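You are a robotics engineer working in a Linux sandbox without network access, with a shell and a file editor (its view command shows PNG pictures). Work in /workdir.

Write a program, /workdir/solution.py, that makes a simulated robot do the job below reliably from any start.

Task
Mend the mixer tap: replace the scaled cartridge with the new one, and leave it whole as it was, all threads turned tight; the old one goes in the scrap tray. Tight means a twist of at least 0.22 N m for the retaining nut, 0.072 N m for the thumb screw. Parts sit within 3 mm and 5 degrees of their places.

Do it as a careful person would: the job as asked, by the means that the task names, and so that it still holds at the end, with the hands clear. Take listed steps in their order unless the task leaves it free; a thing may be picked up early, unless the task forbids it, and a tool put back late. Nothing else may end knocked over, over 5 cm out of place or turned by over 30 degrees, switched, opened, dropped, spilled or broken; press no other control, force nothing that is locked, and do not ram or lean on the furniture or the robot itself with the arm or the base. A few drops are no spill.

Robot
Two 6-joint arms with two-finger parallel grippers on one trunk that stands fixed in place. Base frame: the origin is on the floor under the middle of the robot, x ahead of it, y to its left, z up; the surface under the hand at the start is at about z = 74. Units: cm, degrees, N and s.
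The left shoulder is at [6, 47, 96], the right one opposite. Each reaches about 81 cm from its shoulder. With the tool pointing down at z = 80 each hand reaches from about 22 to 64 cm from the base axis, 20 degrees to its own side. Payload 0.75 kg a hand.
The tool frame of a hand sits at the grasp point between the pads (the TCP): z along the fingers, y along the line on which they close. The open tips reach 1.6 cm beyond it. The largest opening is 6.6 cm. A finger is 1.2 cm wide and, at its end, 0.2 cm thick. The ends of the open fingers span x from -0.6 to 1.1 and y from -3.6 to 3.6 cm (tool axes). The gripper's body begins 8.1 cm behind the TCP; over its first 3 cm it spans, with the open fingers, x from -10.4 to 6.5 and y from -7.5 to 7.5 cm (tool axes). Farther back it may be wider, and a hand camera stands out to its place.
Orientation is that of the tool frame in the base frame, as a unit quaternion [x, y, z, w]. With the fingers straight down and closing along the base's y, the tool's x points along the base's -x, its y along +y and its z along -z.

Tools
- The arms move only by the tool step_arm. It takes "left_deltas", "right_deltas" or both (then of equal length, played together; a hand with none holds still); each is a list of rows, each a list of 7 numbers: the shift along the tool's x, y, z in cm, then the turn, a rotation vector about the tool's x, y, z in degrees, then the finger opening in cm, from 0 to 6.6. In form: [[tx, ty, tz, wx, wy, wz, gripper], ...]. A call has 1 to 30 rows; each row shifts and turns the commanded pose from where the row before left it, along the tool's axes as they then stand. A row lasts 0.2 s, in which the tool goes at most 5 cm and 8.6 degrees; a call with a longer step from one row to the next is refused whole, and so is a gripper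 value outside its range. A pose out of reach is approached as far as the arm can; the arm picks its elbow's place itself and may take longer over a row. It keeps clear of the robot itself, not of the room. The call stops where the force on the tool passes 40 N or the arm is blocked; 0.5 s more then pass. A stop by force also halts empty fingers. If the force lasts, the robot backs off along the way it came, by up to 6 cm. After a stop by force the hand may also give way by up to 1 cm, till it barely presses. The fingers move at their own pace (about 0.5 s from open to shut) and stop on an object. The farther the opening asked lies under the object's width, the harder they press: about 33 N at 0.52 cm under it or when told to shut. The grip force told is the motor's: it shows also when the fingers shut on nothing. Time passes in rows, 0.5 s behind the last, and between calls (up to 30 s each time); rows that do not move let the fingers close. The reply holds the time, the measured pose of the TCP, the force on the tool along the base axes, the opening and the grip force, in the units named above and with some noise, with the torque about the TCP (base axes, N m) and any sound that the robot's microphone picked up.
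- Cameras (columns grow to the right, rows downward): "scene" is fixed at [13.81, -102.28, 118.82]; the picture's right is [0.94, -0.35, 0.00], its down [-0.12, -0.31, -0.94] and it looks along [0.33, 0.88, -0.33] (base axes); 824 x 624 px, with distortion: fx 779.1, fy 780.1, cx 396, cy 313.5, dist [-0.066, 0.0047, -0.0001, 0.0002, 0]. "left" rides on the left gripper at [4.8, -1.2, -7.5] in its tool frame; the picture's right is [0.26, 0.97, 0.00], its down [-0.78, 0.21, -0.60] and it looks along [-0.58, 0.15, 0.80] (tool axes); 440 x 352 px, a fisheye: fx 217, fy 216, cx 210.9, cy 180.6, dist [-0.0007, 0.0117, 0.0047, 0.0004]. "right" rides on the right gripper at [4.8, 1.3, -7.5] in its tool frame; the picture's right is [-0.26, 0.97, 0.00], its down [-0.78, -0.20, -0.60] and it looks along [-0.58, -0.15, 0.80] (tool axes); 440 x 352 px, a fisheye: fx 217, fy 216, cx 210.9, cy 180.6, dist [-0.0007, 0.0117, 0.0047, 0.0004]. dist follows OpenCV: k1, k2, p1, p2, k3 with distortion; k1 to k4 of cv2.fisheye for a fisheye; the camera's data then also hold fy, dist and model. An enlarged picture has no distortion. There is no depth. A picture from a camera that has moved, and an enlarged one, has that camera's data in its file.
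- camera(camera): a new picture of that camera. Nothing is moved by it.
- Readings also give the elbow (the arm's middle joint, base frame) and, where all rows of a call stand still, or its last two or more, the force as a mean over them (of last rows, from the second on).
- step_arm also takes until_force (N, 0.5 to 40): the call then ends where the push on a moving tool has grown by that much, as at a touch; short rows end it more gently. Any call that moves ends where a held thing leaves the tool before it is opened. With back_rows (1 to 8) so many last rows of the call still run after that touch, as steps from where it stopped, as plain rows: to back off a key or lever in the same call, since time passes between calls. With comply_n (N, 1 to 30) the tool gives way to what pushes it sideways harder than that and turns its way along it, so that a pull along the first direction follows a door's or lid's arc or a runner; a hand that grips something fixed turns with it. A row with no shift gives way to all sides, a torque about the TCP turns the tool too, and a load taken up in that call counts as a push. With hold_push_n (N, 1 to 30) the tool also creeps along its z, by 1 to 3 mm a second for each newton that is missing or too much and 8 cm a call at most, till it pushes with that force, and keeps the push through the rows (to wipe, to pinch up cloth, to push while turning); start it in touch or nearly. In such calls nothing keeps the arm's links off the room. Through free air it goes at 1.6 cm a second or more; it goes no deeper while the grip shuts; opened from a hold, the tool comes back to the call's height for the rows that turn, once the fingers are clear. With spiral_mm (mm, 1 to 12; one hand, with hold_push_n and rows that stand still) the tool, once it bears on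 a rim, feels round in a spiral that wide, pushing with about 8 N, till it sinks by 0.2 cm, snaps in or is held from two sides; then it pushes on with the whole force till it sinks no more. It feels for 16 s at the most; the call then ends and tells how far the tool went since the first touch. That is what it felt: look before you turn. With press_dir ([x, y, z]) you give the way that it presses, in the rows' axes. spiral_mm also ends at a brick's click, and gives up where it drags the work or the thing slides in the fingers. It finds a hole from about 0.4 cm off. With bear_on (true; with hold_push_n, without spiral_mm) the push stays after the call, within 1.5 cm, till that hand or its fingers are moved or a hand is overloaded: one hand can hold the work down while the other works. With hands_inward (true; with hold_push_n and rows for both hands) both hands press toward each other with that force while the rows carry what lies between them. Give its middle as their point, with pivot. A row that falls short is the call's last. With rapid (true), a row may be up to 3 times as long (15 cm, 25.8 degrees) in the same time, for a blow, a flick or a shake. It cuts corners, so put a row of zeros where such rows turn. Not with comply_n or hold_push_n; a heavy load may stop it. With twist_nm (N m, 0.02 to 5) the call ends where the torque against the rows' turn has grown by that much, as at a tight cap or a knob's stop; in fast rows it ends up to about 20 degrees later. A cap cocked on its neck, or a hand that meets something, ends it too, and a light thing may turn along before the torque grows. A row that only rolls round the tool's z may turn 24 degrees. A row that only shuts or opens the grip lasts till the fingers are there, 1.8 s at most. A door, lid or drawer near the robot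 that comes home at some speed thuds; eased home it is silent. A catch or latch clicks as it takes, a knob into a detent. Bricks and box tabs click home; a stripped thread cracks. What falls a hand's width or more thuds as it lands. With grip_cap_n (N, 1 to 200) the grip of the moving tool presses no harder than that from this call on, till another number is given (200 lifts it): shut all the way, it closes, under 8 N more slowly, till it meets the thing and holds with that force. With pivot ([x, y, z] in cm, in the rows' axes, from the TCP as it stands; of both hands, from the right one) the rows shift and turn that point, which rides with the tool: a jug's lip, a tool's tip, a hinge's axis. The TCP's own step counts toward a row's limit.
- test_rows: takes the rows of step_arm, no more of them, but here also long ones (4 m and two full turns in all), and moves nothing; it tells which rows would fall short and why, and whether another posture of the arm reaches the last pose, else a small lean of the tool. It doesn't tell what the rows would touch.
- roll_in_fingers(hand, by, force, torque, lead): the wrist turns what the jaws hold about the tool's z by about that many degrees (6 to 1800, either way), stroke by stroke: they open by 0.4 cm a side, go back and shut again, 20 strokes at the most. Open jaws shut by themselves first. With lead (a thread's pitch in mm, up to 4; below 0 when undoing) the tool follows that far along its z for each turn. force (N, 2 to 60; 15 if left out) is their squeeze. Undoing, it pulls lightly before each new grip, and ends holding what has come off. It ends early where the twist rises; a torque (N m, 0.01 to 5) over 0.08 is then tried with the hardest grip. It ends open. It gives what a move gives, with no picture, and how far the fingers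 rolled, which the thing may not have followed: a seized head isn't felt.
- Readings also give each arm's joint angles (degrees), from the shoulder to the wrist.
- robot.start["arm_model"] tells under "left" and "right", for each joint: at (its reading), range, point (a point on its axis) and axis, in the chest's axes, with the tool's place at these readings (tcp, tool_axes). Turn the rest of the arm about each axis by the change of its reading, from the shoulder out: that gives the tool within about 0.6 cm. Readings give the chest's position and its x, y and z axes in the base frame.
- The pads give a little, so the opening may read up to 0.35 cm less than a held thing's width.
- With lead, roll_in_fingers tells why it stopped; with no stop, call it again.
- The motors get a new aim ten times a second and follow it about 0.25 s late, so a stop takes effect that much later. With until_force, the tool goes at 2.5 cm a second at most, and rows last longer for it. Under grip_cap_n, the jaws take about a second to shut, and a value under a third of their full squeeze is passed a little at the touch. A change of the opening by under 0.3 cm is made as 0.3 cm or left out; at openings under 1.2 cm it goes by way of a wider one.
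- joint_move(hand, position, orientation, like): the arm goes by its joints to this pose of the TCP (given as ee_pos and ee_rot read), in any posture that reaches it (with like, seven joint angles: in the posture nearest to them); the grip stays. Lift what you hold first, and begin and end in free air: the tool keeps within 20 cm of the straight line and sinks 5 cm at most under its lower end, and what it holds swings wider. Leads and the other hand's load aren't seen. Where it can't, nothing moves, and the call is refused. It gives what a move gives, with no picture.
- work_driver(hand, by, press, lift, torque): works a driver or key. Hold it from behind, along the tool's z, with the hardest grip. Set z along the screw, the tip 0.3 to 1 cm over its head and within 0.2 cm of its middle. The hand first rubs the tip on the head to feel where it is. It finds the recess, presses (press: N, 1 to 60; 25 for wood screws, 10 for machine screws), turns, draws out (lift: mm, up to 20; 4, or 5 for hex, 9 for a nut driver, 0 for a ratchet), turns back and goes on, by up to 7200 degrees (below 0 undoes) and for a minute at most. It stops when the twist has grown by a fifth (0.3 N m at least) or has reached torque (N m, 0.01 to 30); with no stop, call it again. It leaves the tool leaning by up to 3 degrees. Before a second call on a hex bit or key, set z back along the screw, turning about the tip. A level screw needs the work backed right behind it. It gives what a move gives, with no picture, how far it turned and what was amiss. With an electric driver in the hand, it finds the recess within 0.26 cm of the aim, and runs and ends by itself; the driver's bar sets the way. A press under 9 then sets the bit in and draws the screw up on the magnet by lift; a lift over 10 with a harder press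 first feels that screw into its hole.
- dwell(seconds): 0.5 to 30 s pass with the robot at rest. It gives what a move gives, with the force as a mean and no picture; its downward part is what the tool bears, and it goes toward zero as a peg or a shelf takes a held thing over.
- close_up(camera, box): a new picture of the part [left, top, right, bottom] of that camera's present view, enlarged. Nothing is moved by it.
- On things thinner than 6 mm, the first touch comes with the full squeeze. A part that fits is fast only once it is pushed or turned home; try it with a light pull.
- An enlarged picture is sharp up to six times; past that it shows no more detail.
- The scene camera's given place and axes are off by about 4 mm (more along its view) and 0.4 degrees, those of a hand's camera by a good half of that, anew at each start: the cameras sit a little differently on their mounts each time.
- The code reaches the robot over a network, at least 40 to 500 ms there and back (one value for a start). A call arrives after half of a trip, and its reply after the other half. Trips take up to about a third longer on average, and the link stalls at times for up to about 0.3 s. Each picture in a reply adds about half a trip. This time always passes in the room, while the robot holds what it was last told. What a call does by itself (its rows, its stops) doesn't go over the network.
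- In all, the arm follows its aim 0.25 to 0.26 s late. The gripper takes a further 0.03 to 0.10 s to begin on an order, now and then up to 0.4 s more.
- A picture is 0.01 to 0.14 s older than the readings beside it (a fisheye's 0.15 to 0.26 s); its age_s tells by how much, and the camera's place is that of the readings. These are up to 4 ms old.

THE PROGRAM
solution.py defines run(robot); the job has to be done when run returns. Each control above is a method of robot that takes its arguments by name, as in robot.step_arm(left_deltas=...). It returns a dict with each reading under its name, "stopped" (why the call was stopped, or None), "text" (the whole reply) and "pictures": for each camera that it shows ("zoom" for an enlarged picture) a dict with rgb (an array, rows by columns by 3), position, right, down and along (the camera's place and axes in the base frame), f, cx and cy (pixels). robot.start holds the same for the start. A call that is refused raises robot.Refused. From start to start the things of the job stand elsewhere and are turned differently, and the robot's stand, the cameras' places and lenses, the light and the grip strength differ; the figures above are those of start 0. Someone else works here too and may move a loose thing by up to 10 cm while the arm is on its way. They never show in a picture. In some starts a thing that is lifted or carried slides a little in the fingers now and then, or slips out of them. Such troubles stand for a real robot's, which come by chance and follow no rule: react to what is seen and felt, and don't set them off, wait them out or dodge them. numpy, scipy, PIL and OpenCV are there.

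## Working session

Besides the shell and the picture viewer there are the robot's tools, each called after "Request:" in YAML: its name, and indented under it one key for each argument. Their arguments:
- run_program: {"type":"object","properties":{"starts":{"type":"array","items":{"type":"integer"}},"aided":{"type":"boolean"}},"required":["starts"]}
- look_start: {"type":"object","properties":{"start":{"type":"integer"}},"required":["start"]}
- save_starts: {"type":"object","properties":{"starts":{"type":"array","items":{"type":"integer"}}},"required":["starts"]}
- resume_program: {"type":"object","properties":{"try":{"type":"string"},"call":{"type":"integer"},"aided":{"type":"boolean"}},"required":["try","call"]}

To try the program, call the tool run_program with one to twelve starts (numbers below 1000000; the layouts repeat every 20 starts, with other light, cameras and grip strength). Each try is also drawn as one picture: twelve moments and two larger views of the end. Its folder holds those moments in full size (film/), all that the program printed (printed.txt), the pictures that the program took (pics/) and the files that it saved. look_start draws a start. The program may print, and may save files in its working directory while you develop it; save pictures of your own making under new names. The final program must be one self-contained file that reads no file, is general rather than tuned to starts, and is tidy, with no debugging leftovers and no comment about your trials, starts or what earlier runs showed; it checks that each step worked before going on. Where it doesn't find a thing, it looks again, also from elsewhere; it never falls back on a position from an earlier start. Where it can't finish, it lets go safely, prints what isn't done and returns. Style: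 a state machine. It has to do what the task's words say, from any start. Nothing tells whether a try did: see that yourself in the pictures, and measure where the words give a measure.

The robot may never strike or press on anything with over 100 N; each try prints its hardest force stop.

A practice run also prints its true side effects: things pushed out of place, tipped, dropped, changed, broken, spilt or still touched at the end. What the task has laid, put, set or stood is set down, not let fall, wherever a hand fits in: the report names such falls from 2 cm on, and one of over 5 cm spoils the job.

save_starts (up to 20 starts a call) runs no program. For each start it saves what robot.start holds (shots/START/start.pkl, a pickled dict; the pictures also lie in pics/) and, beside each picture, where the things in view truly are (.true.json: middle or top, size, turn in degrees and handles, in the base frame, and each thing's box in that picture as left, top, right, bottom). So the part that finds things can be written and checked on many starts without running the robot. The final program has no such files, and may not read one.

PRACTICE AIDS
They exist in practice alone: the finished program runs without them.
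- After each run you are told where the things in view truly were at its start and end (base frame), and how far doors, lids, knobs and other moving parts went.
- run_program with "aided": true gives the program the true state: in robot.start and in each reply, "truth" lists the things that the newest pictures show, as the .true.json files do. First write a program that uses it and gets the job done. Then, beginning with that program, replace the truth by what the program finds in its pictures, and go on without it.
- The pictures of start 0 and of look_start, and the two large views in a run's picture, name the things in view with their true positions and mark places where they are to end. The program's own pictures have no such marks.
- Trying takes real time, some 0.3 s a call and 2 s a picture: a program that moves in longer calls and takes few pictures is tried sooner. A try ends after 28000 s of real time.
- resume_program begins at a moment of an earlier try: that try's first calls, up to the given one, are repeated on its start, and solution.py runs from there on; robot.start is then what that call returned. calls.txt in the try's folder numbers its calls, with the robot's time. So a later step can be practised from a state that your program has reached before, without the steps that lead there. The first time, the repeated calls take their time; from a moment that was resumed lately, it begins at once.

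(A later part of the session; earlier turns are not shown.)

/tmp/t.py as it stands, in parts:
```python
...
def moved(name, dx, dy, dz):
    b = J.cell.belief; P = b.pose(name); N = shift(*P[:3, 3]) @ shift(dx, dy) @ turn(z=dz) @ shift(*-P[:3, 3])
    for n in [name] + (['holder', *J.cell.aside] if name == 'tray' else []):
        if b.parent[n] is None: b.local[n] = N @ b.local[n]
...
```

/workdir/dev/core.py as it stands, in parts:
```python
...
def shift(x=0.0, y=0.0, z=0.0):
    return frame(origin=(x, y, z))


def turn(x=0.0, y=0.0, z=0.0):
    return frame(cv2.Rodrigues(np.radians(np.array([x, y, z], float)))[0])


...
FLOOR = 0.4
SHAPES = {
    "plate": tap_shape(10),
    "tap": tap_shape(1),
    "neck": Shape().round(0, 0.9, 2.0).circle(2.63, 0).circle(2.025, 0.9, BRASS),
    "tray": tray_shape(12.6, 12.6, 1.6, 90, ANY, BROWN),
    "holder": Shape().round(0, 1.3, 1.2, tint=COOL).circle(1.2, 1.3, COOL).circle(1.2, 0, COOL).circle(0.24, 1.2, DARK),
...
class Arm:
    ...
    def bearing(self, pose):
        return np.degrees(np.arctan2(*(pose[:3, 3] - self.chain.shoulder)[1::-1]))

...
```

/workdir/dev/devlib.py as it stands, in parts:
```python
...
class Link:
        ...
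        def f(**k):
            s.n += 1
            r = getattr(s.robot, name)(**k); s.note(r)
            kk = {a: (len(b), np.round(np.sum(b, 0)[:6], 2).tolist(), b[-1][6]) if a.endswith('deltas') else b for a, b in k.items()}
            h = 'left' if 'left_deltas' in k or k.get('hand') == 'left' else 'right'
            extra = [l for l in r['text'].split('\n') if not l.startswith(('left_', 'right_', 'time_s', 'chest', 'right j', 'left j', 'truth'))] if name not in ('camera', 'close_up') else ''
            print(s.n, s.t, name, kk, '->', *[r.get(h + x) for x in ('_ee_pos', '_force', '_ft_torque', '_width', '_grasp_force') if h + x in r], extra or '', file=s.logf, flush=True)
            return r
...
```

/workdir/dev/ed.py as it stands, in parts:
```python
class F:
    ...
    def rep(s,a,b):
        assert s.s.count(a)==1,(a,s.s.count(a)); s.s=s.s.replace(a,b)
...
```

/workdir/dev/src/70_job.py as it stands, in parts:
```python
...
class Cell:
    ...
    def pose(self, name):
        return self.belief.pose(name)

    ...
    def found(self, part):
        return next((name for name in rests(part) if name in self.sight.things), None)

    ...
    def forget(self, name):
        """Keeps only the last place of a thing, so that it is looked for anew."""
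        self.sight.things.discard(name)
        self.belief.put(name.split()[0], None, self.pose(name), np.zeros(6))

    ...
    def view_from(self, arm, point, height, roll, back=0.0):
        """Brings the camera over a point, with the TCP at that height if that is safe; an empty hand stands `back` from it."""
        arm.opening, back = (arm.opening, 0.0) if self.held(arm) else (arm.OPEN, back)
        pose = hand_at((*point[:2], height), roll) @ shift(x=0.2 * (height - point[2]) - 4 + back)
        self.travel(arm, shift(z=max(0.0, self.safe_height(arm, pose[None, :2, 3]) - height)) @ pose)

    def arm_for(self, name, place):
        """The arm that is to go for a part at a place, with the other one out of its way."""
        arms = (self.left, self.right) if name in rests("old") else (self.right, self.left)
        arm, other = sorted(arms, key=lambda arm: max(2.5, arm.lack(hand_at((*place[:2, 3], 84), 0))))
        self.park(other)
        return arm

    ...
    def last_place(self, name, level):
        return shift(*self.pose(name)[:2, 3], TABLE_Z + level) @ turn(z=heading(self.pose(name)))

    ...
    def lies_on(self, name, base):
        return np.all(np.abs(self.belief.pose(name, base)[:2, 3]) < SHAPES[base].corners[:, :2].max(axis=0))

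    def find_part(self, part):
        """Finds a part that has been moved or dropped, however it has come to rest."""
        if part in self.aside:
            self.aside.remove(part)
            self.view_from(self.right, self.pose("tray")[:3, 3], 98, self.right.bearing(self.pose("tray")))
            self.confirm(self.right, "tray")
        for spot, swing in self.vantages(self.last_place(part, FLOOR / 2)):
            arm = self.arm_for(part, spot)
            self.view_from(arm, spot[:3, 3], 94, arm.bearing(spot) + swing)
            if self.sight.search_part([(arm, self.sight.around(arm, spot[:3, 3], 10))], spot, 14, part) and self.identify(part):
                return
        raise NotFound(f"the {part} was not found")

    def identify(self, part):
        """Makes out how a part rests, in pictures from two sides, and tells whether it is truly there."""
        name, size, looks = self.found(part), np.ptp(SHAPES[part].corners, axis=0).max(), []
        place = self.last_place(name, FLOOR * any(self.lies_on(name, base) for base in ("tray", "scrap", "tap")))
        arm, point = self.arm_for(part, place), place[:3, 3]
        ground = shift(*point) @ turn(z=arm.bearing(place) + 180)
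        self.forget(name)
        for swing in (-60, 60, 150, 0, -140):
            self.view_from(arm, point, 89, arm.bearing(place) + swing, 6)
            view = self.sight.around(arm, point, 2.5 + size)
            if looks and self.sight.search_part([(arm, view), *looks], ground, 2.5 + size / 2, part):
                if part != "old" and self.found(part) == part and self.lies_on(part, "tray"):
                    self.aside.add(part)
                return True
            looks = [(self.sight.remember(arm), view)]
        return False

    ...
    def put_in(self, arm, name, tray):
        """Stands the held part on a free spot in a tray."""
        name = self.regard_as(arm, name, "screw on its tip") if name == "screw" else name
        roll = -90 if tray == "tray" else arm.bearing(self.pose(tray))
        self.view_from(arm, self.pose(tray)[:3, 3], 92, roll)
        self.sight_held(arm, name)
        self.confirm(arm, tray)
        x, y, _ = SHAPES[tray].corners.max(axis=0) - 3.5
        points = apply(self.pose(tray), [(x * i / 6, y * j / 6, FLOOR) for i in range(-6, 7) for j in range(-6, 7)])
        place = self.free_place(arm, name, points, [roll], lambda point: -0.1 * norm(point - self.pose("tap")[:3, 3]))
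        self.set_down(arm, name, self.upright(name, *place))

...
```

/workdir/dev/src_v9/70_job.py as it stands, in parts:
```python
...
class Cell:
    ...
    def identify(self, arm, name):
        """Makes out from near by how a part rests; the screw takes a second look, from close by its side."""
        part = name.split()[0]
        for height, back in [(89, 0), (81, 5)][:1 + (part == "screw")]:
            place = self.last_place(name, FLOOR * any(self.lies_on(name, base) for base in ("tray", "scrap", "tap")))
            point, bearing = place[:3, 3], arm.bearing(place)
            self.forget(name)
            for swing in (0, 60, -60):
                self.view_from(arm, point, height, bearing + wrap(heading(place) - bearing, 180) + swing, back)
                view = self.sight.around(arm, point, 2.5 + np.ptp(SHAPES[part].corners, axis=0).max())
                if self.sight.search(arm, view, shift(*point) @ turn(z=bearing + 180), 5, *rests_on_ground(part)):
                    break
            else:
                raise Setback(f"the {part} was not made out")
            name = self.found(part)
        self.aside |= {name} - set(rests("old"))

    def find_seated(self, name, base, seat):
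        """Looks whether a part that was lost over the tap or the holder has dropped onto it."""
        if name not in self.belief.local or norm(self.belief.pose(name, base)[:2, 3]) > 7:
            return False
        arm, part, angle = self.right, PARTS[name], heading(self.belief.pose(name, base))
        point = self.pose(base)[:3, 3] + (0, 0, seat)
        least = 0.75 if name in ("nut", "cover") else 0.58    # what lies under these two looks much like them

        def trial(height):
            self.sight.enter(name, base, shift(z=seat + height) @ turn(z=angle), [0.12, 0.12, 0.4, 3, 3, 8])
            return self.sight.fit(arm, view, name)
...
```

Request:
run_program:
  starts: [66,209,210,211,212,213]

```text
start 66: the program ran to its end; ended at 533 s after 326 calls; force stops 0; side effects: none; picture: runs/040_start66/film.png
truly, at the start (base frame, cm): mixer body middle [37.5, -9.4, 80.7], turned -142.0 degrees; new cartridge middle [44.3, -52.3, 77.7], turned -107.0 degrees; mixer lever middle [36.7, -8.3, 90.7], turned -142.0 degrees; dome shroud middle [38.7, -10.9, 87.8], turned -142.0 degrees; screw cover middle [38.7, -10.9, 92.2], turned -142.0 degrees; scrap top [34.4, 20.6, 74.4], turned -94.0 degrees; scrap tray middle [34.4, 20.6, 75.5], turned -94.0 degrees; brown parts tray middle [38.9, -42.3, 74.8], turned -107.0 degrees; tap leaflet middle [68.3, -14.9, 87.3], turned -89.0 degrees
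truly, at the end (base frame, cm): mixer body middle [37.5, -9.4, 80.7], turned -142.0 degrees; new cartridge middle [44.3, -52.3, 77.7], turned -107.0 degrees; mixer lever middle [41.9, -39.8, 75.9], turned 179.0 degrees; retaining nut middle [33.1, -40.6, 75.2], turned 123.0 degrees; dome shroud middle [32.7, -46.7, 75.7], turned 179.0 degrees; thumb screw middle [49.6, -36.6, 75.6], turned 84.0 degrees; screw cover middle [36.3, -35.4, 75.1], turned 180.0 degrees; scaled cartridge middle [34.4, 19.2, 77.7], turned -134.0 degrees; scrap top [34.4, 20.6, 74.4], turned -94.0 degrees; brown parts tray middle [38.9, -42.3, 74.8], turned -107.0 degrees; scrap tray middle [34.4, 20.6, 75.5], turned -94.0 degrees
scrap: the old left the fingers
end 326 []

start 209: the program ran to its end; ended at 589 s after 340 calls; force stops 0; side effects: mx worn was dropped, not set down; picture: runs/040_start209/film.png
truly, at the start (base frame, cm): mixer body middle [37.3, -11.9, 80.7], turned -160.0 degrees; new cartridge middle [51.8, -50.9, 77.7], turned -91.0 degrees; mixer lever middle [36.9, -10.6, 90.7], turned -160.0 degrees; dome shroud middle [38.0, -13.7, 87.8], turned -160.0 degrees; screw cover middle [38.0, -13.7, 92.2], turned -160.0 degrees; scrap top [38.2, 26.3, 74.4], turned -73.0 degrees; scrap tray middle [38.2, 26.3, 75.5], turned -73.0 degrees; brown parts tray middle [43.9, -42.7, 74.8], turned -91.0 degrees
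truly, at the end (base frame, cm): mixer body middle [37.3, -11.9, 80.7], turned -160.0 degrees; new cartridge middle [51.9, -50.8, 77.7], turned -91.0 degrees; mixer lever middle [45.8, -39.3, 75.9], turned -179.0 degrees; retaining nut middle [38.3, -42.6, 75.2], turned 112.0 degrees; dome shroud middle [39.5, -48.5, 75.7], turned -179.0 degrees; thumb screw middle [52.8, -34.3, 75.6], turned 73.0 degrees; screw cover middle [39.7, -36.6, 75.1], turned -180.0 degrees; scaled cartridge middle [38.8, 25.0, 77.7], turned -123.0 degrees; scrap top [38.2, 26.3, 74.4], turned -73.0 degrees; scrap tray middle [38.2, 26.3, 75.5], turned -73.0 degrees; brown parts tray middle [44.1, -42.6, 74.8], turned -91.0 degrees
scrap: the old left the fingers
end 340 []

start 210: the program ran to its end; ended at 615 s after 342 calls; force stops 0; side effects: mx worn was dropped, not set down; picture: runs/040_start210/film.png
truly, at the start (base frame, cm): mixer body middle [35.1, -4.1, 80.7], turned -118.0 degrees; new cartridge middle [52.6, -51.1, 77.7], turned -93.0 degrees; mixer lever middle [33.9, -3.5, 90.7], turned -118.0 degrees; dome shroud middle [36.8, -5.1, 87.8], turned -118.0 degrees; screw cover middle [36.8, -5.1, 92.2], turned -118.0 degrees; scrap top [40.2, 20.1, 74.4], turned -75.0 degrees; scrap tray middle [40.2, 20.1, 75.5], turned -75.0 degrees; brown parts tray middle [45.0, -42.7, 74.8], turned -93.0 degrees
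truly, at the end (base frame, cm): mixer body middle [35.1, -4.1, 80.7], turned -118.0 degrees; new cartridge middle [52.7, -51.0, 77.7], turned -93.0 degrees; mixer lever middle [46.9, -39.3, 75.9], turned 179.0 degrees; retaining nut middle [39.1, -40.8, 75.2], turned 140.0 degrees; dome shroud middle [40.1, -48.2, 75.7], turned -180.0 degrees; thumb screw middle [54.1, -34.6, 75.6], turned 105.0 degrees; screw cover middle [40.9, -36.3, 75.1], turned 180.0 degrees; scaled cartridge middle [40.0, 19.9, 76.5], turned 142.0 degrees; scrap top [40.3, 20.3, 74.4], turned -74.0 degrees; brown parts tray middle [45.1, -42.6, 74.8], turned -93.0 degrees; scrap tray middle [40.3, 20.3, 75.5], turned -74.0 degrees
put_aside: the dome left the fingers
scrap: the old left the fingers
end 342 []

start 211: the program ran to its end; ended at 575 s after 328 calls; force stops 0; side effects: none; picture: runs/040_start211/film.png
truly, at the start (base frame, cm): mixer body middle [38.2, -19.8, 80.7], turned -88.0 degrees; new cartridge middle [50.5, -59.2, 77.7], turned -99.0 degrees; mixer lever middle [36.8, -19.9, 90.7], turned -88.0 degrees; dome shroud middle [40.2, -19.7, 87.8], turned -88.0 degrees; screw cover middle [40.2, -19.7, 92.2], turned -88.0 degrees; scrap top [39.0, 17.9, 74.4], turned -74.0 degrees; scrap tray middle [39.0, 17.9, 75.5], turned -74.0 degrees
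truly, at the end (base frame, cm): mixer body middle [38.2, -19.8, 80.7], turned -88.0 degrees; new cartridge middle [50.7, -59.2, 77.7], turned -100.0 degrees; mixer lever middle [45.7, -46.9, 75.9], turned 179.0 degrees; retaining nut middle [38.1, -49.1, 75.2], turned -175.0 degrees; dome shroud middle [38.6, -55.1, 75.7], turned -179.0 degrees; thumb screw middle [53.9, -43.1, 75.6], turned 151.0 degrees; screw cover middle [40.4, -43.2, 75.1], turned -179.0 degrees; scaled cartridge middle [39.4, 16.5, 77.7], turned 140.0 degrees; scrap top [39.0, 17.9, 74.4], turned -74.0 degrees; scrap tray middle [39.0, 17.9, 75.5], turned -74.0 degrees; brown parts tray middle [44.1, -50.0, 74.8], turned -100.0 degrees
hand_over: the old left the fingers
end 328 []

start 212: the program ran to its end; ended at 1048 s after 475 calls; force stops 0; side effects: none; picture: runs/040_start212/film.png
truly, at the start (base frame, cm): mixer body middle [34.5, -15.4, 80.7], turned -158.0 degrees; new cartridge middle [47.6, -51.1, 77.7], turned -75.0 degrees; mixer lever middle [34.0, -14.1, 90.7], turned -158.0 degrees; dome shroud middle [35.3, -17.2, 87.8], turned -158.0 degrees; screw cover middle [35.3, -17.2, 92.2], turned -158.0 degrees; scrap top [37.7, 20.2, 74.4], turned -71.0 degrees; brown parts tray middle [37.8, -45.5, 74.8], turned -75.0 degrees; scrap tray middle [37.7, 20.2, 75.5], turned -71.0 degrees; tap leaflet middle [67.3, -11.7, 87.3], turned -94.0 degrees
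truly, at the end (base frame, cm): mixer body middle [34.5, -15.4, 80.7], turned -158.0 degrees; new cartridge middle [47.7, -51.1, 77.7], turned -75.0 degrees; mixer lever middle [34.9, -49.4, 75.9], turned -177.0 degrees; retaining nut middle [29.7, -39.4, 75.2], turned 113.0 degrees; dome shroud middle [43.3, -42.4, 75.7], turned -180.0 degrees; thumb screw middle [44.0, -35.0, 75.6], turned 75.0 degrees; screw cover middle [36.1, -39.3, 75.1], turned 179.0 degrees; scaled cartridge middle [35.1, -15.7, 90.7], turned -156.0 degrees; scrap top [37.7, 20.2, 74.4], turned -71.0 degrees; brown parts tray middle [37.9, -45.5, 74.8], turned -75.0 degrees; scrap tray middle [37.7, 20.2, 75.5], turned -71.0 degrees
hand_over: the old left the fingers
retrieve: the old was not found
retrieve: the old was not found
retrieve: the old was not found
retrieve: the old was not found
Not done: the old cartridge is not in the scrap tray; not fitted: new, nut, dome, lever, screw, cover
end 475 []

start 213: the program ran to its end; ended at 1059 s after 537 calls; force stops 0; side effects: mx worn on the floor; mx worn was dropped, not set down; picture: runs/040_start213/film.png
truly, at the start (base frame, cm): mixer body middle [37.5, 0.1, 80.7], turned -161.0 degrees; new cartridge middle [54.6, -45.4, 77.7], turned -79.0 degrees; mixer lever middle [37.1, 1.4, 90.7], turned -161.0 degrees; dome shroud middle [38.2, -1.8, 87.8], turned -161.0 degrees; screw cover middle [38.2, -1.8, 92.2], turned -161.0 degrees; scrap top [39.7, 27.8, 74.4], turned -111.0 degrees; scrap tray middle [39.7, 27.8, 75.5], turned -111.0 degrees
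truly, at the end (base frame, cm): mixer body middle [37.5, 0.1, 80.7], turned -161.0 degrees; new cartridge middle [54.7, -45.3, 77.7], turned -79.0 degrees; mixer lever middle [41.6, -42.6, 75.9], turned -178.0 degrees; retaining nut middle [36.4, -33.3, 75.2], turned 51.0 degrees; dome shroud middle [49.9, -38.1, 75.7], turned 180.0 degrees; thumb screw middle [52.0, -29.1, 75.6], turned 62.0 degrees; screw cover middle [43.9, -33.3, 75.1], turned 179.0 degrees; scrap top [39.7, 27.8, 74.4], turned -111.0 degrees; scrap tray middle [39.7, 27.8, 75.5], turned -111.0 degrees; brown parts tray middle [45.3, -39.1, 74.8], turned -79.0 degrees
take_off: the nut left the fingers
scrap: the old left the fingers
retrieve: the old was not found
retrieve: the old was not found
retrieve: the old was not found
retrieve: the old was not found
Not done: the old cartridge is not in the scrap tray; not fitted: new, nut, dome, lever, screw, cover
end 537 []
```

```bash
cd /workdir/runs; for s in 66 209 210; do echo == $s; awk '/STATE scrap/{p=1} p' 040_start$s/log.txt | grep -v "FAIL" | grep "STATE\|SETBACK\|DROP\|close_on\|settle\|identify\|truth old\|creep\|heard\|choose_grip\|free_place" | cut -c1-190; done
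```

```text
== 66
[276 432s] == STATE scrap [] 138 MB 01:23:21
[279 436s]   free_place left old <function Cell.put_in.<locals>.<lambda> at 0x7ff743a85d00> -> (array([33.9 , 19.99, 74.4 ]), np.float64(-42.70578001076642))
[281 442s] ** DROP ('old', 'scrap', 'travel', 2, 0.3) p[33.73 20.01 86.5 ] F[0.8 0.6 2.9] Tz 0.04 q6 0.7 w 0.0 22.7 dropped on purpose 
[281 442s] !! SETBACK the old left the fingers | truth {}
[281 442s] == STATE recover [] 138 MB 01:23:35
[288 449s]   creep 0.6 10 -> True p[33.56 20.08 87.02] F[ 5.1 -4.7 -0.5] Tz -0.03 q6 1.1 w 1.59 0.1  
[289 451s] == STATE resume [] 138 MB 01:23:42
[289 451s] == STATE retrieve [] 138 MB 01:23:42
[293 459s] identify old
[298 476s]   identify old -> ('old', array([33.77, 20.34, 74.37]), 48, 0) {}
[299 490s] == STATE resume [] 138 MB 01:24:27
[299 490s] == STATE take_over [] 138 MB 01:24:27
[302 494s]   choose_grip left old -43.85 -> [-41.7   0.    0. ] wt 2 room 4.0
[304 496s]   choose_grip left old -43.85 -> [-42.1   0.    0. ] wt 2 room 4.0
[305 506s]   settle 1.6 -> True [ 0.02  0.    0.06 -0.15  0.23  0.  ] elbow 110
[306 507s]   close_on left old -> p[33.73 20.23 81.07] F[ 0.7 -1.8  4.5] Tz 0.05 q6 0.3 w 0.93 31.1  
[309 510s]   creep 0.5 15 -> True p[33.65 20.24 81.56] F[ 4.2 -3.5 -5. ] Tz -0.01 q6 0.4 w 0.93 31.2  
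[311 512s] == STATE resume [] 138 MB 01:24:55
[311 512s] == STATE scrap [] 138 MB 01:24:56
[314 515s]   free_place left old <function Cell.put_in.<locals>.<lambda> at 0x7ff752b29300> -> (array([33.71, 20.04, 74.4 ]), np.float64(-42.750336671222755))
[318 522s]   settle 6.66 0.25 -> True [-0.07  0.04  0.01 -0.17  0.03  0.22] elbow 110
[322 526s]   creep -1.8 3 -> False p[33.81 19.98 81.12] F[-3.7  3.1  0.3] Tz -0.06 q6 0.0 w 0.93 31.3  
[326 533s] == STATE resume [] 138 MB 01:25:24
[326 533s] == STATE fetch [] 138 MB 01:25:24
== 209
[287 480s] == STATE scrap [] 138 MB 01:24:05
[289 486s] ** DROP ('old', 'scrap', 'travel', 1, 0.85) p[38.79 25.62 92.13] F[ 0.2 -0.8  3.2] Tz -0.02 q6 1.9 w 0.0 24.5 dropped on purpose 
[289 486s] !! SETBACK the old left the fingers | truth {}
[289 486s] == STATE recover [] 138 MB 01:24:12
[296 494s]   creep 0.6 10 -> True p[38.59 25.78 92.67] F[ 5.3 -4.  -1.6] Tz 0.04 q6 1.7 w 1.6 0.0  
[297 496s] == STATE resume [] 138 MB 01:24:19
[297 496s] == STATE retrieve [] 138 MB 01:24:19
[301 504s] identify old
[306 520s]   identify old -> ('old', array([37.48, 22.89, 74.44]), 55, 0) {}
[307 535s] == STATE resume [] 138 MB 01:25:08
[307 535s] == STATE take_over [] 138 MB 01:25:08
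[310 539s]   choose_grip left old -37.44 -> [-34.9   0.    0. ] wt 3 room 2.7
[312 541s]   choose_grip left old -37.44 -> [-35.3   0.    0. ] wt 2 room 2.7
[318 558s]   settle 1.6 -> True [ 0.01  0.   -0.1   0.19  0.44 -0.1 ] elbow 109
[319 559s]   close_on left old -> p[37.63 22.9  81.01] F[-0.1  0.5  3.4] Tz -0.01 q6 4.1 w 0.94 33.5  
[322 562s]   creep 0.5 15 -> True p[37.5  22.95 81.51] F[ 5.5 -4.3 -3.4] Tz 0.0 q6 3.7 w 0.94 32.8  
[324 564s] == STATE resume [] 138 MB 01:25:50
[324 564s] == STATE scrap [] 138 MB 01:25:50
[327 567s]   free_place left old <function Cell.put_in.<locals>.<lambda> at 0x7fabfcac63e0> -> (array([38.95, 24.59, 74.4 ]), np.float64(-33.03994579114888))
[330 574s]   settle 6.63 0.25 -> True [0.08 0.09 0.15 0.15 0.4  0.3 ] elbow 108
[336 581s]   creep -1.8 3 -> False p[39.29 24.56 80.99] F[-4.3  2.   2.8] Tz 0.01 q6 1.8 w 0.94 32.5  
[340 589s] == STATE resume [] 138 MB 01:26:23
[340 589s] == STATE fetch [] 138 MB 01:26:23
== 210
[288 511s] == STATE scrap [] 138 MB 01:24:29
[290 516s] ** DROP ('old', 'scrap', 'travel', 1, 0.7) p[40.75 19.83 92.78] F[-5.9  4.  -1.2] Tz 0.0 q6 -2.3 w 0.0 24.7 dropped on purpose 
[290 516s] !! SETBACK the old left the fingers | truth {}
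[290 516s] == STATE recover [] 138 MB 01:24:34
[298 525s]   creep 0.6 10 -> True p[40.76 19.84 93.61] F[ 7.  -6.3 -0.5] Tz -0.02 q6 -2.7 w 1.61 0.1  
[299 527s] == STATE resume [] 138 MB 01:24:43
[299 527s] == STATE retrieve [] 138 MB 01:24:43
[303 535s] identify old
[308 551s]   identify old -> ('old on its side', array([44.27, 22.23, 74.89]), -97, 84) {}
[309 567s] == STATE resume [] 138 MB 01:25:38
[309 567s] == STATE take_over [] 138 MB 01:25:38
[312 572s]   choose_grip left old on its side -32.92 -> [-6.7  0.   0.7] wt 26 room 0.2
[314 575s]   choose_grip left old on its side -32.92 -> [-3.7  0.   0.7] wt 29 room 0.1
[317 580s]   settle 1.6 -> True [ 0.03 -0.04 -0.01 -0.15 -0.01 -0.22] elbow 93
[318 581s]   close_on left old on its side -> p[44.63 22.21 78.02] F[0.2 0.  1.8] Tz 0.04 q6 26.6 w 2.28 33.1  
[323 586s]   creep 0.5 15 -> True p[44.49 22.29 78.5 ] F[ 6.4 -4.8 -5.5] Tz 0.02 q6 26.5 w 2.28 33.4  
[325 588s] == STATE resume [] 138 MB 01:26:00
[325 588s] == STATE scrap [] 138 MB 01:26:00
[328 592s]   free_place left old on its side <function Cell.put_in.<locals>.<lambda> at 0x7f2a84911e40> -> (array([41.41, 18.84, 74.4 ]), np.float64(-38.1320712246321))
[331 600s]   settle 3.03 0.25 -> True [-0.16  0.14  0.1  -0.02  0.51 -0.12] elbow 83
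[338 607s]   creep -1.8 3 -> False p[42.07 18.23 77.33] F[-5.1  3.8  5.6] Tz 0.02 q6 -1.6 w 2.28 33.2  
[342 615s] == STATE resume [] 138 MB 01:26:32
[342 615s] == STATE fetch [] 138 MB 01:26:32
```

View /workdir/runs/040_start212/film.png

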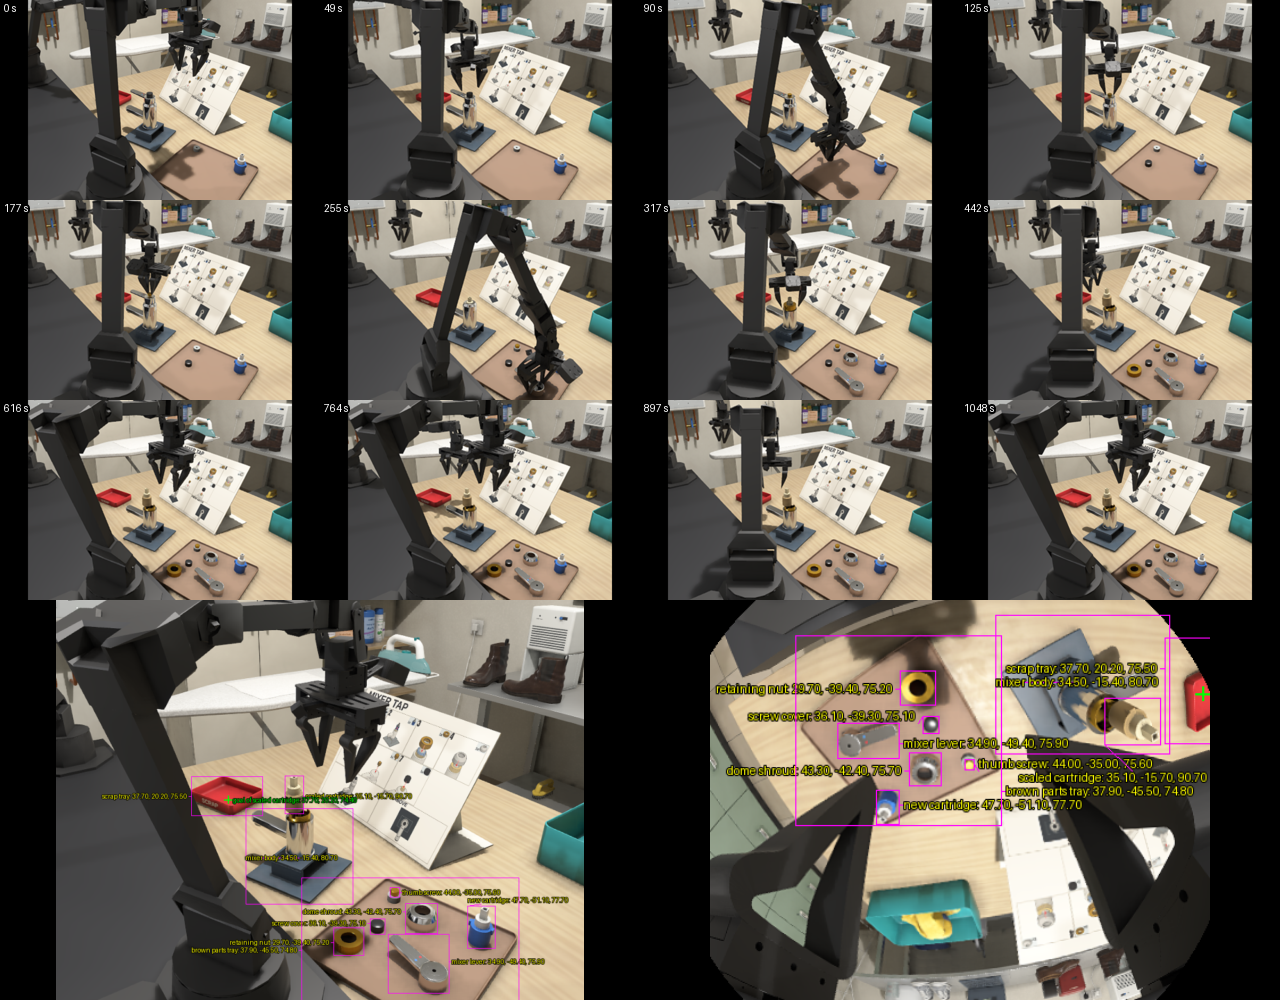

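```bash
cd /workdir/dev; python3 - <<'E'
from ed import F
with F('src/70_job.py') as f:
    f.rep('''        name, size, looks = self.found(part), np.ptp(SHAPES[part].corners, axis=0).max(), []
        place = self.last_place(name, FLOOR * any(self.lies_on(name, base) for base in ("tray", "scrap", "tap")))
        arm, point = self.arm_for(part, place), place[:3, 3]
        ground = shift(*point) @ turn(z=arm.bearing(place) + 180)
        self.forget(name)
        for swing in (-60, 60, 150, 0, -140):
            self.view_from(arm, point, 89, arm.bearing(place) + swing, 6)
''','''        name = self.found(part)
        place = self.last_place(name, FLOOR * any(self.lies_on(name, base) for base in ("tray", "scrap", "tap")))
        self.forget(name)
        return self.find_at(part, place)

    def find_at(self, part, place):
        """Looks for a part at one place, in pictures from two sides."""
        size, looks = np.ptp(SHAPES[part].corners, axis=0).max(), []
        arm, point = self.arm_for(part, place), place[:3, 3]
        ground = shift(*point) @ turn(z=arm.bearing(place) + 180)
        for swing in (-60, 60, 150, 0, -140):
            self.view_from(arm, point, point[2] + 14.8, arm.bearing(place) + swing, 6)
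''')
    f.rep('''"""Makes out how a part rests, in pictures from two sides, and tells whether it is truly there."""''','''"""Makes out how a part rests, and tells whether it is truly there."""''')
    f.rep('''        """Finds a part that has been moved or dropped, however it has come to rest."""
''','''        """Finds a part that has been moved or dropped, however it has come to rest."""
        if not self.stack and self.lies_on(part, "tap") and self.find_at(part, self.pose("neck") @ shift(z=0.9)):
            return
''')
    f.rep('''        """Stands the held part on a free spot in a tray."""
''','''        """Stands the held part on a free spot in a tray; to the scrap tray it goes low, so that a slip is a short fall."""
''')
    f.rep('''        roll = -90 if tray == "tray" else arm.bearing(self.pose(tray))
        self.view_from(arm, self.pose(tray)[:3, 3], 92, roll)
''','''        height, roll = (92, -90) if tray == "tray" else (85, arm.bearing(self.pose(tray)))
        self.view_from(arm, self.pose(tray)[:3, 3], height, roll)
''')
E
python3 chk.py
cat > plan.py <<'E'
S = "state == 'fetch'"
PLANS = {
 212: ([('old', 'hand_over', 'travel', 1, 0.2)], S),
 192: ([('old', 'hand_over', 'travel', 1, 0.2)], S),
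 214: ([('old', 'hand_over', 'travel', 1, 0.2)], S),
 209: ([('old', 'scrap', 'travel', 1, 0.85)], S),
 213: ([('old', 'scrap', 'travel', 1, 0.5)], S),
 215: ([("state == 'scrap'", "moved('scrap', 5, -6, 20)")], S),
 216: ([("state == 'scrap'", "moved('scrap', -2, 1.5, 0)")], S),
 217: ([], S),
}
E
./mk.sh
```

```text
long lines []
```

Request:
run_program:
  starts: [212,192,214,209,213,215,216,217]

```text
start 212: the program ran to its end; ended at 1095 s after 486 calls; force stops 0; side effects: none; picture: runs/041_start212/film.png
truly, at the start (base frame, cm): mixer body middle [34.5, -15.4, 80.7], turned -158.0 degrees; new cartridge middle [47.6, -51.1, 77.7], turned -75.0 degrees; mixer lever middle [34.0, -14.1, 90.7], turned -158.0 degrees; dome shroud middle [35.3, -17.2, 87.8], turned -158.0 degrees; screw cover middle [35.3, -17.2, 92.2], turned -158.0 degrees; scrap top [37.7, 20.2, 74.4], turned -71.0 degrees; brown parts tray middle [37.8, -45.5, 74.8], turned -75.0 degrees; scrap tray middle [37.7, 20.2, 75.5], turned -71.0 degrees; tap leaflet middle [67.3, -11.7, 87.3], turned -94.0 degrees
truly, at the end (base frame, cm): mixer body middle [34.5, -15.4, 80.7], turned -158.0 degrees; new cartridge middle [47.7, -51.1, 77.7], turned -75.0 degrees; mixer lever middle [34.9, -49.2, 75.9], turned -178.0 degrees; retaining nut middle [30.2, -39.5, 75.2], turned 112.0 degrees; dome shroud middle [43.7, -42.6, 75.7], turned 180.0 degrees; thumb screw middle [43.9, -35.0, 75.6], turned 75.0 degrees; screw cover middle [36.1, -39.4, 75.1], turned 179.0 degrees; scaled cartridge middle [33.8, -12.8, 86.9], turned -156.0 degrees; scrap top [37.7, 20.2, 74.4], turned -71.0 degrees; brown parts tray middle [37.9, -45.5, 74.8], turned -75.0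 degrees; scrap tray middle [37.7, 20.2, 75.5], turned -71.0 degrees
hand_over: the old left the fingers
retrieve: the old was not found
retrieve: the old was not found
retrieve: the old was not found
retrieve: the old was not found
Not done: the old cartridge is not in the scrap tray; not fitted: new, nut, dome, lever, screw, cover
end 486 []

start 192: the program ran to its end; ended at 1171 s after 473 calls; force stops 0; side effects: none; picture: runs/041_start192/film.png
truly, at the start (base frame, cm): mixer body middle [34.5, -15.4, 80.7], turned -158.0 degrees; new cartridge middle [47.7, -51.1, 77.7], turned -75.0 degrees; mixer lever middle [34.0, -14.1, 90.7], turned -158.0 degrees; dome shroud middle [35.3, -17.2, 87.8], turned -158.0 degrees; screw cover middle [35.3, -17.2, 92.2], turned -158.0 degrees; scrap top [37.7, 20.2, 74.4], turned -71.0 degrees; scrap tray middle [37.7, 20.2, 75.5], turned -71.0 degrees; brown parts tray middle [37.8, -45.5, 74.8], turned -75.0 degrees
truly, at the end (base frame, cm): mixer body middle [34.6, -15.4, 80.7], turned -158.0 degrees; new cartridge middle [47.7, -51.1, 77.7], turned -75.0 degrees; mixer lever middle [34.9, -49.3, 75.9], turned -177.0 degrees; retaining nut middle [30.0, -39.6, 75.2], turned 111.0 degrees; dome shroud middle [43.2, -42.3, 75.7], turned -179.0 degrees; thumb screw middle [43.8, -35.0, 75.6], turned 80.0 degrees; screw cover middle [36.4, -39.5, 75.1], turned 180.0 degrees; scaled cartridge middle [33.3, -11.3, 85.5], turned -156.0 degrees; scrap top [37.7, 20.2, 74.4], turned -71.0 degrees; brown parts tray middle [37.9, -45.5, 74.8], turned -75.0 degrees; scrap tray middle [37.7, 20.2, 75.5], turned -71.0 degrees
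hand_over: the old left the fingers
retrieve: the old was not found
retrieve: the old was not found
retrieve: the old was not found
retrieve: the old was not found
Not done: the old cartridge is not in the scrap tray; not fitted: new, nut, dome, lever, screw, cover
end 473 []

start 214: the program ran to its end; ended at 976 s after 457 calls; force stops 0; side effects: mx worn was dropped, not set down; picture: runs/041_start214/film.png
truly, at the start (base frame, cm): mixer body middle [33.5, 2.2, 80.7], turned -136.0 degrees; new cartridge middle [46.2, -38.5, 77.7], turned -101.0 degrees; mixer lever middle [32.5, 3.2, 90.7], turned -136.0 degrees; dome shroud middle [34.8, 0.8, 87.8], turned -136.0 degrees; screw cover middle [34.8, 0.8, 92.2], turned -136.0 degrees; scrap top [37.7, 30.1, 74.4], turned -106.0 degrees; scrap tray middle [37.7, 30.1, 75.5], turned -106.0 degrees; brown parts tray middle [39.8, -29.2, 74.8], turned -101.0 degrees
truly, at the end (base frame, cm): mixer body middle [33.5, 2.2, 80.7], turned -136.0 degrees; new cartridge middle [46.4, -38.4, 77.7], turned -101.0 degrees; mixer lever middle [43.0, -26.2, 75.9], turned -180.0 degrees; retaining nut middle [34.4, -26.4, 75.2], turned 117.0 degrees; dome shroud middle [34.5, -34.2, 75.7], turned 179.0 degrees; thumb screw middle [50.0, -22.2, 75.6], turned 81.0 degrees; screw cover middle [36.8, -22.1, 75.1], turned 179.0 degrees; scaled cartridge middle [19.5, -15.1, 75.7], turned 153.0 degrees; scrap top [37.7, 30.1, 74.4], turned -106.0 degrees; scrap tray middle [37.7, 30.1, 75.5], turned -106.0 degrees; brown parts tray middle [40.1, -29.0, 74.8], turned -101.0 degrees; insect screen middle [30.5, -44.5, 61.1], turned -90.0 degrees; front grille middle [47.0, -44.5, 63.6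], turned -90.0 degrees
hand_over: the old left the fingers
retrieve: the old was not found
retrieve: the old was not found
retrieve: the old was not found
retrieve: the old was not found
Not done: the old cartridge is not in the scrap tray; not fitted: new, nut, dome, lever, screw, cover
end 457 []

start 209: the program ran to its end; ended at 582 s after 334 calls; force stops 0; side effects: none; picture: runs/041_start209/film.png
truly, at the start (base frame, cm): mixer body middle [37.3, -11.9, 80.7], turned -160.0 degrees; new cartridge middle [51.8, -50.9, 77.7], turned -91.0 degrees; mixer lever middle [36.9, -10.6, 90.7], turned -160.0 degrees; dome shroud middle [38.0, -13.7, 87.8], turned -160.0 degrees; screw cover middle [38.0, -13.7, 92.2], turned -160.0 degrees; scrap top [38.2, 26.3, 74.4], turned -73.0 degrees; scrap tray middle [38.2, 26.3, 75.5], turned -73.0 degrees; brown parts tray middle [43.9, -42.7, 74.8], turned -91.0 degrees
truly, at the end (base frame, cm): mixer body middle [37.3, -11.9, 80.7], turned -160.0 degrees; new cartridge middle [51.9, -50.8, 77.7], turned -91.0 degrees; mixer lever middle [45.5, -39.3, 75.9], turned -178.0 degrees; retaining nut middle [37.9, -42.4, 75.2], turned 110.0 degrees; dome shroud middle [39.4, -48.6, 75.7], turned -180.0 degrees; thumb screw middle [52.8, -34.3, 75.6], turned 73.0 degrees; screw cover middle [39.7, -36.5, 75.1], turned -180.0 degrees; scaled cartridge middle [38.7, 24.9, 77.7], turned -123.0 degrees; scrap top [38.2, 26.3, 74.4], turned -73.0 degrees; scrap tray middle [38.2, 26.3, 75.5], turned -73.0 degrees; brown parts tray middle [44.1, -42.6, 74.8], turned -91.0 degrees
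scrap: the old left the fingers
end 334 []

start 213: the program ran to its end; ended at 1001 s after 503 calls; force stops 0; side effects: none; picture: runs/041_start213/film.png
truly, at the start (base frame, cm): mixer body middle [37.5, 0.1, 80.7], turned -161.0 degrees; new cartridge middle [54.6, -45.4, 77.7], turned -79.0 degrees; mixer lever middle [37.1, 1.4, 90.7], turned -161.0 degrees; dome shroud middle [38.2, -1.8, 87.8], turned -161.0 degrees; screw cover middle [38.2, -1.8, 92.2], turned -161.0 degrees; scrap top [39.7, 27.8, 74.4], turned -111.0 degrees; scrap tray middle [39.7, 27.8, 75.5], turned -111.0 degrees
truly, at the end (base frame, cm): mixer body middle [37.6, 0.1, 80.7], turned -161.0 degrees; new cartridge middle [54.8, -45.3, 77.7], turned -79.0 degrees; mixer lever middle [41.8, -42.6, 75.9], turned 179.0 degrees; retaining nut middle [37.9, -32.8, 75.2], turned 96.0 degrees; dome shroud middle [49.7, -38.1, 75.7], turned 180.0 degrees; thumb screw middle [52.1, -29.0, 75.6], turned 58.0 degrees; screw cover middle [44.2, -33.2, 75.1], turned 179.0 degrees; scaled cartridge middle [34.8, 6.5, 87.5], turned -136.0 degrees; scrap top [39.7, 27.8, 74.4], turned -111.0 degrees; scrap tray middle [39.7, 27.8, 75.5], turned -111.0 degrees; brown parts tray middle [45.4, -38.9, 74.8], turned -79.0 degrees
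scrap: the old left the fingers
retrieve: the old was not found
retrieve: the old was not found
retrieve: the old was not found
retrieve: the old was not found
Not done: the old cartridge is not in the scrap tray; not fitted: new, nut, dome, lever, screw, cover
end 503 []

start 215: the program ran to its end; ended at 488 s after 301 calls; force stops 0; side effects: none; picture: runs/041_start215/film.png
truly, at the start (base frame, cm): mixer body middle [32.7, -17.9, 80.7], turned -102.0 degrees; new cartridge middle [50.0, -55.1, 77.7], turned -82.0 degrees; mixer lever middle [31.4, -17.6, 90.7], turned -102.0 degrees; dome shroud middle [34.7, -18.3, 87.8], turned -102.0 degrees; screw cover middle [34.7, -18.3, 92.2], turned -102.0 degrees; scrap top [35.8, 16.7, 74.4], turned -102.0 degrees; brown parts tray middle [41.0, -48.2, 74.8], turned -82.0 degrees; tap leaflet middle [68.5, -12.8, 87.3], turned -85.0 degrees; scrap tray middle [35.8, 16.7, 75.5], turned -102.0 degrees
truly, at the end (base frame, cm): mixer body middle [32.8, -17.9, 80.7], turned -102.0 degrees; new cartridge middle [50.1, -55.1, 77.7], turned -83.0 degrees; mixer lever middle [42.5, -44.4, 75.9], turned -180.0 degrees; retaining nut middle [35.2, -47.3, 75.2], turned 165.0 degrees; dome shroud middle [38.8, -54.3, 75.7], turned 180.0 degrees; thumb screw middle [48.6, -38.6, 75.6], turned 129.0 degrees; screw cover middle [37.5, -42.4, 75.1], turned 180.0 degrees; scaled cartridge middle [35.7, 15.1, 77.7], turned -135.0 degrees; scrap top [35.8, 16.7, 74.4], turned -102.0 degrees; brown parts tray middle [41.2, -48.2, 74.8], turned -83.0 degrees; scrap tray middle [35.8, 16.7, 75.5], turned -102.0 degrees
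scrap: the scrap is not where it was
end 301 []

start 216: the program ran to its end; ended at 616 s after 314 calls; force stops 0; side effects: none; picture: runs/041_start216/film.png
truly, at the start (base frame, cm): mixer body middle [36.8, -11.6, 80.7], turned -140.0 degrees; new cartridge middle [43.4, -53.2, 77.7], turned -105.0 degrees; mixer lever middle [35.9, -10.6, 90.7], turned -140.0 degrees; dome shroud middle [38.1, -13.1, 87.8], turned -140.0 degrees; screw cover middle [38.1, -13.1, 92.2], turned -140.0 degrees; scrap top [33.4, 22.9, 74.4], turned -73.0 degrees; brown parts tray middle [37.8, -43.4, 74.8], turned -105.0 degrees; scrap tray middle [33.4, 22.9, 75.5], turned -73.0 degrees; tap leaflet middle [67.1, -5.8, 87.3], turned -85.0 degrees
truly, at the end (base frame, cm): mixer body middle [36.8, -11.6, 80.7], turned -140.0 degrees; new cartridge middle [43.6, -53.1, 77.7], turned -106.0 degrees; mixer lever middle [40.9, -41.0, 75.9], turned -179.0 degrees; retaining nut middle [32.3, -40.5, 75.2], turned 130.0 degrees; dome shroud middle [32.1, -48.2, 75.7], turned -179.0 degrees; thumb screw middle [48.5, -37.3, 75.6], turned 94.0 degrees; screw cover middle [35.0, -36.2, 75.1], turned -179.0 degrees; scaled cartridge middle [33.8, 21.7, 77.7], turned -131.0 degrees; scrap top [33.4, 22.9, 74.4], turned -73.0 degrees; brown parts tray middle [38.0, -43.3, 74.8], turned -106.0 degrees; scrap tray middle [33.4, 22.9, 75.5], turned -73.0 degrees
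scrap: the scrap is not where it was
end 314 []

start 217: the program ran to its end; ended at 620 s after 340 calls; force stops 0; side effects: none; picture: runs/041_start217/film.png
truly, at the start (base frame, cm): mixer body middle [38.8, -13.3, 80.7], turned -115.0 degrees; new cartridge middle [54.8, -48.5, 77.7], turned -82.0 degrees; mixer lever middle [37.6, -12.7, 90.7], turned -115.0 degrees; dome shroud middle [40.6, -14.1, 87.8], turned -115.0 degrees; screw cover middle [40.6, -14.1, 92.2], turned -115.0 degrees; scrap top [40.5, 22.2, 74.4], turned -59.0 degrees; scrap tray middle [40.5, 22.2, 75.5], turned -59.0 degrees; brown parts tray middle [45.7, -41.7, 74.8], turned -82.0 degrees
truly, at the end (base frame, cm): mixer body middle [38.9, -13.3, 80.7], turned -115.0 degrees; new cartridge middle [54.9, -48.5, 77.7], turned -82.0 degrees; mixer lever middle [47.2, -38.2, 75.9], turned -178.0 degrees; retaining nut middle [39.3, -40.8, 75.2], turned 158.0 degrees; dome shroud middle [43.4, -48.0, 75.7], turned -177.0 degrees; thumb screw middle [53.2, -32.1, 75.6], turned 120.0 degrees; screw cover middle [43.5, -36.1, 75.1], turned -178.0 degrees; scaled cartridge middle [40.8, 21.1, 76.2], turned 54.0 degrees; scrap top [40.5, 22.3, 74.4], turned -59.0 degrees; scrap tray middle [40.5, 22.3, 75.5], turned -59.0 degrees; brown parts tray middle [45.9, -41.7, 74.8], turned -82.0 degrees
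scrap: the old left the fingers
end 340 []
```

```bash
cd /workdir/runs; ls 041_start214/film | tail -4; python3 - <<'E'
import cv2,numpy as np
ims=[cv2.imread(f'/workdir/runs/041_start{s}/film.png') for s in (212,192,213,214)]
ims=[i[600:] for i in ims]
cv2.imwrite('/tmp/m.jpg',np.vstack(ims))
E
for s in 212 214; do awk '/STATE retrieve/{p++} p==1' 041_start$s/log.txt | grep "fit old" | awk '{print}' | sed 's/\[\([0-9]*\) [0-9]*s\]/\1/' | awk '{for(i=1;i<=NF;i++) if($i=="share") s=$(i+1); if(s>m[$1]) m[$1]=s} END{for(k in m) printf "%s:%s ",k,m[k]; print ""}' | tr ' ' '\n' | sort -n | tr '\n' ' '; echo; done; for s in 209 213 215 216 217; do grep -h "fit scrap" 041_start$s/log.txt | cut -c1-75 | tr '\n' ';'; echo; done
```

```text
08_602s.png
09_717s.png
10_847s.png
11_976s.png
 273:0.48 276:0.38 279:0.31 282:0.27 285:0.19 288:0.42 291:0.31 294:0.27 297:0.32 300:0.18 306:0.24 309:0.35 312:0.49 315:0.42 
 280:0.31 283:0.33 286:0.25 289:0.31 292:0.25 295:0.27 298:0.34 301:0.23 304:0.29 307:0.17 
[22 52s]    fit scrap OK n 76 share 1.00 sur 0.7 [-0.29  0.2   0.02 -1.29 -;[22 52s]    fit scrap OK n 76 share 0.71 0.72 sur 5.1 [-0.23  1.73 -6.68  1;[22 52s]    fit scrap FAIL n 76 share 0.24 1.00 sur 7.0 [ -0.3   -0.73  -0.;[22 52s]    fit scrap OK n 72 share 0.54 0.56 sur 2.3 [ 0.73 -0.19 -0.13 -0;[321 560s]    fit scrap OK n 57 share 1.00 sur 0.5 [ 0.01  0.12  0.01 -0.25;
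[22 48s]    fit scrap OK n 76 share 0.95 sur 1.5 [ 0.39  0.06 -0.73  4.15  ;[22 48s]    fit scrap OK n 76 share 0.71 0.71 sur 5.4 [-0.76 -0.22 -7.61 -1;[22 48s]    fit scrap OK n 76 share 0.71 0.71 sur 4.1 [ 2.17  0.17 -0.54  4;[22 48s]    fit scrap FAIL n 76 share 0.13 0.70 sur 8.7 [ -0.45  -1.54  -8.;
[24 53s]    fit scrap OK n 76 share 0.93 sur 0.7 [-0.2  -0.22  0.12  0.31  ;[24 53s]    fit scrap OK n 76 share 0.70 0.71 sur 5.1 [ 1.56  0.49 -4.38 -0;[24 53s]    fit scrap FAIL n 76 share 0.39 0.39 sur 1.9 [ 0.    0.38 -0.19 ;[24 53s]    fit scrap OK n 75 share 0.68 0.67 sur 6.2 [-1.   -3.18 -6.39 -0;[278 450s]    fit scrap FAIL n 55 share 0.00 0.00 sur 0.0 [0. 0. 0. 0. 0. 0;[285 459s]    fit scrap OK n 54 share 1.00 sur 0.6 [ 0.16  0.26  0.   -0.45;[285 459s]    fit scrap OK n 53 share 0.68 0.68 sur 0.8 [ 0.48  0.12 -0.37 ;[285 459s]    fit scrap OK n 52 share 0.62 0.63 sur 2.7 [-0.42  0.41 -1.72 ;[285 459s]    fit scrap FAIL n 56 share 0.98 1.00 sur 8.4 [ 1.01 -1.12 -0. ;[289 468s]    fit scrap OK n 57 share 0.98 sur 0.3 [-0.02 -0.05  0.05 -0.02;
[22 59s]    fit scrap OK n 75 share 1.00 sur 1.1 [ 0.1   0.24 -0.22  0.89  ;[22 59s]    fit scrap OK n 76 share 0.50 0.71 sur 5.9 [-0.74 -2.14 -7.73  3;[22 59s]    fit scrap OK n 75 share 1.00 1.00 sur 6.5 [ -2.13   1.07  -0.2 ;[22 59s]    fit scrap FAIL n 76 share 1.00 1.00 sur 7.6 [ 1.    1.74 -0.22 ;[290 567s]    fit scrap FAIL n 53 share 0.21 1.00 sur 6.7 [ 2.15  1.54  0.0;[298 581s]    fit scrap OK n 56 share 0.98 sur 0.7 [ 0.38 -0.14  0.03  0.56;[298 581s]    fit scrap OK n 57 share 0.86 0.86 sur 5.4 [-0.22  0.3  -6.71 ;[298 581s]    fit scrap FAIL n 56 share 0.14 0.12 sur 0.9 [-0.01  0.11  0.2;[298 581s]    fit scrap FAIL n 58 share 0.16 0.17 sur 2.9 [ -0.49   0.03   ;[302 592s]    fit scrap OK n 56 share 0.98 sur 0.8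 [ 0.17  0.08  0.03 -0.04;
[22 55s]    fit scrap OK n 76 share 1.00 sur 1.2 [ 0.45  0.21 -0.06 -3.01 -;[22 55s]    fit scrap OK n 76 share 0.71 0.47 sur 6.0 [ 2.31 -2.4  -6.38 -1;[22 55s]    fit scrap OK n 76 share 0.71 0.71 sur 5.0 [-0.49  0.13 -7.3   1;[22 55s]    fit scrap OK n 76 share 1.00 1.00 sur 5.8 [-3.49  0.33 -0.02 -3;[326 594s]    fit scrap OK n 49 share 0.96 sur 1.3 [-0.07  0.3  -0.01 -0.02;
```

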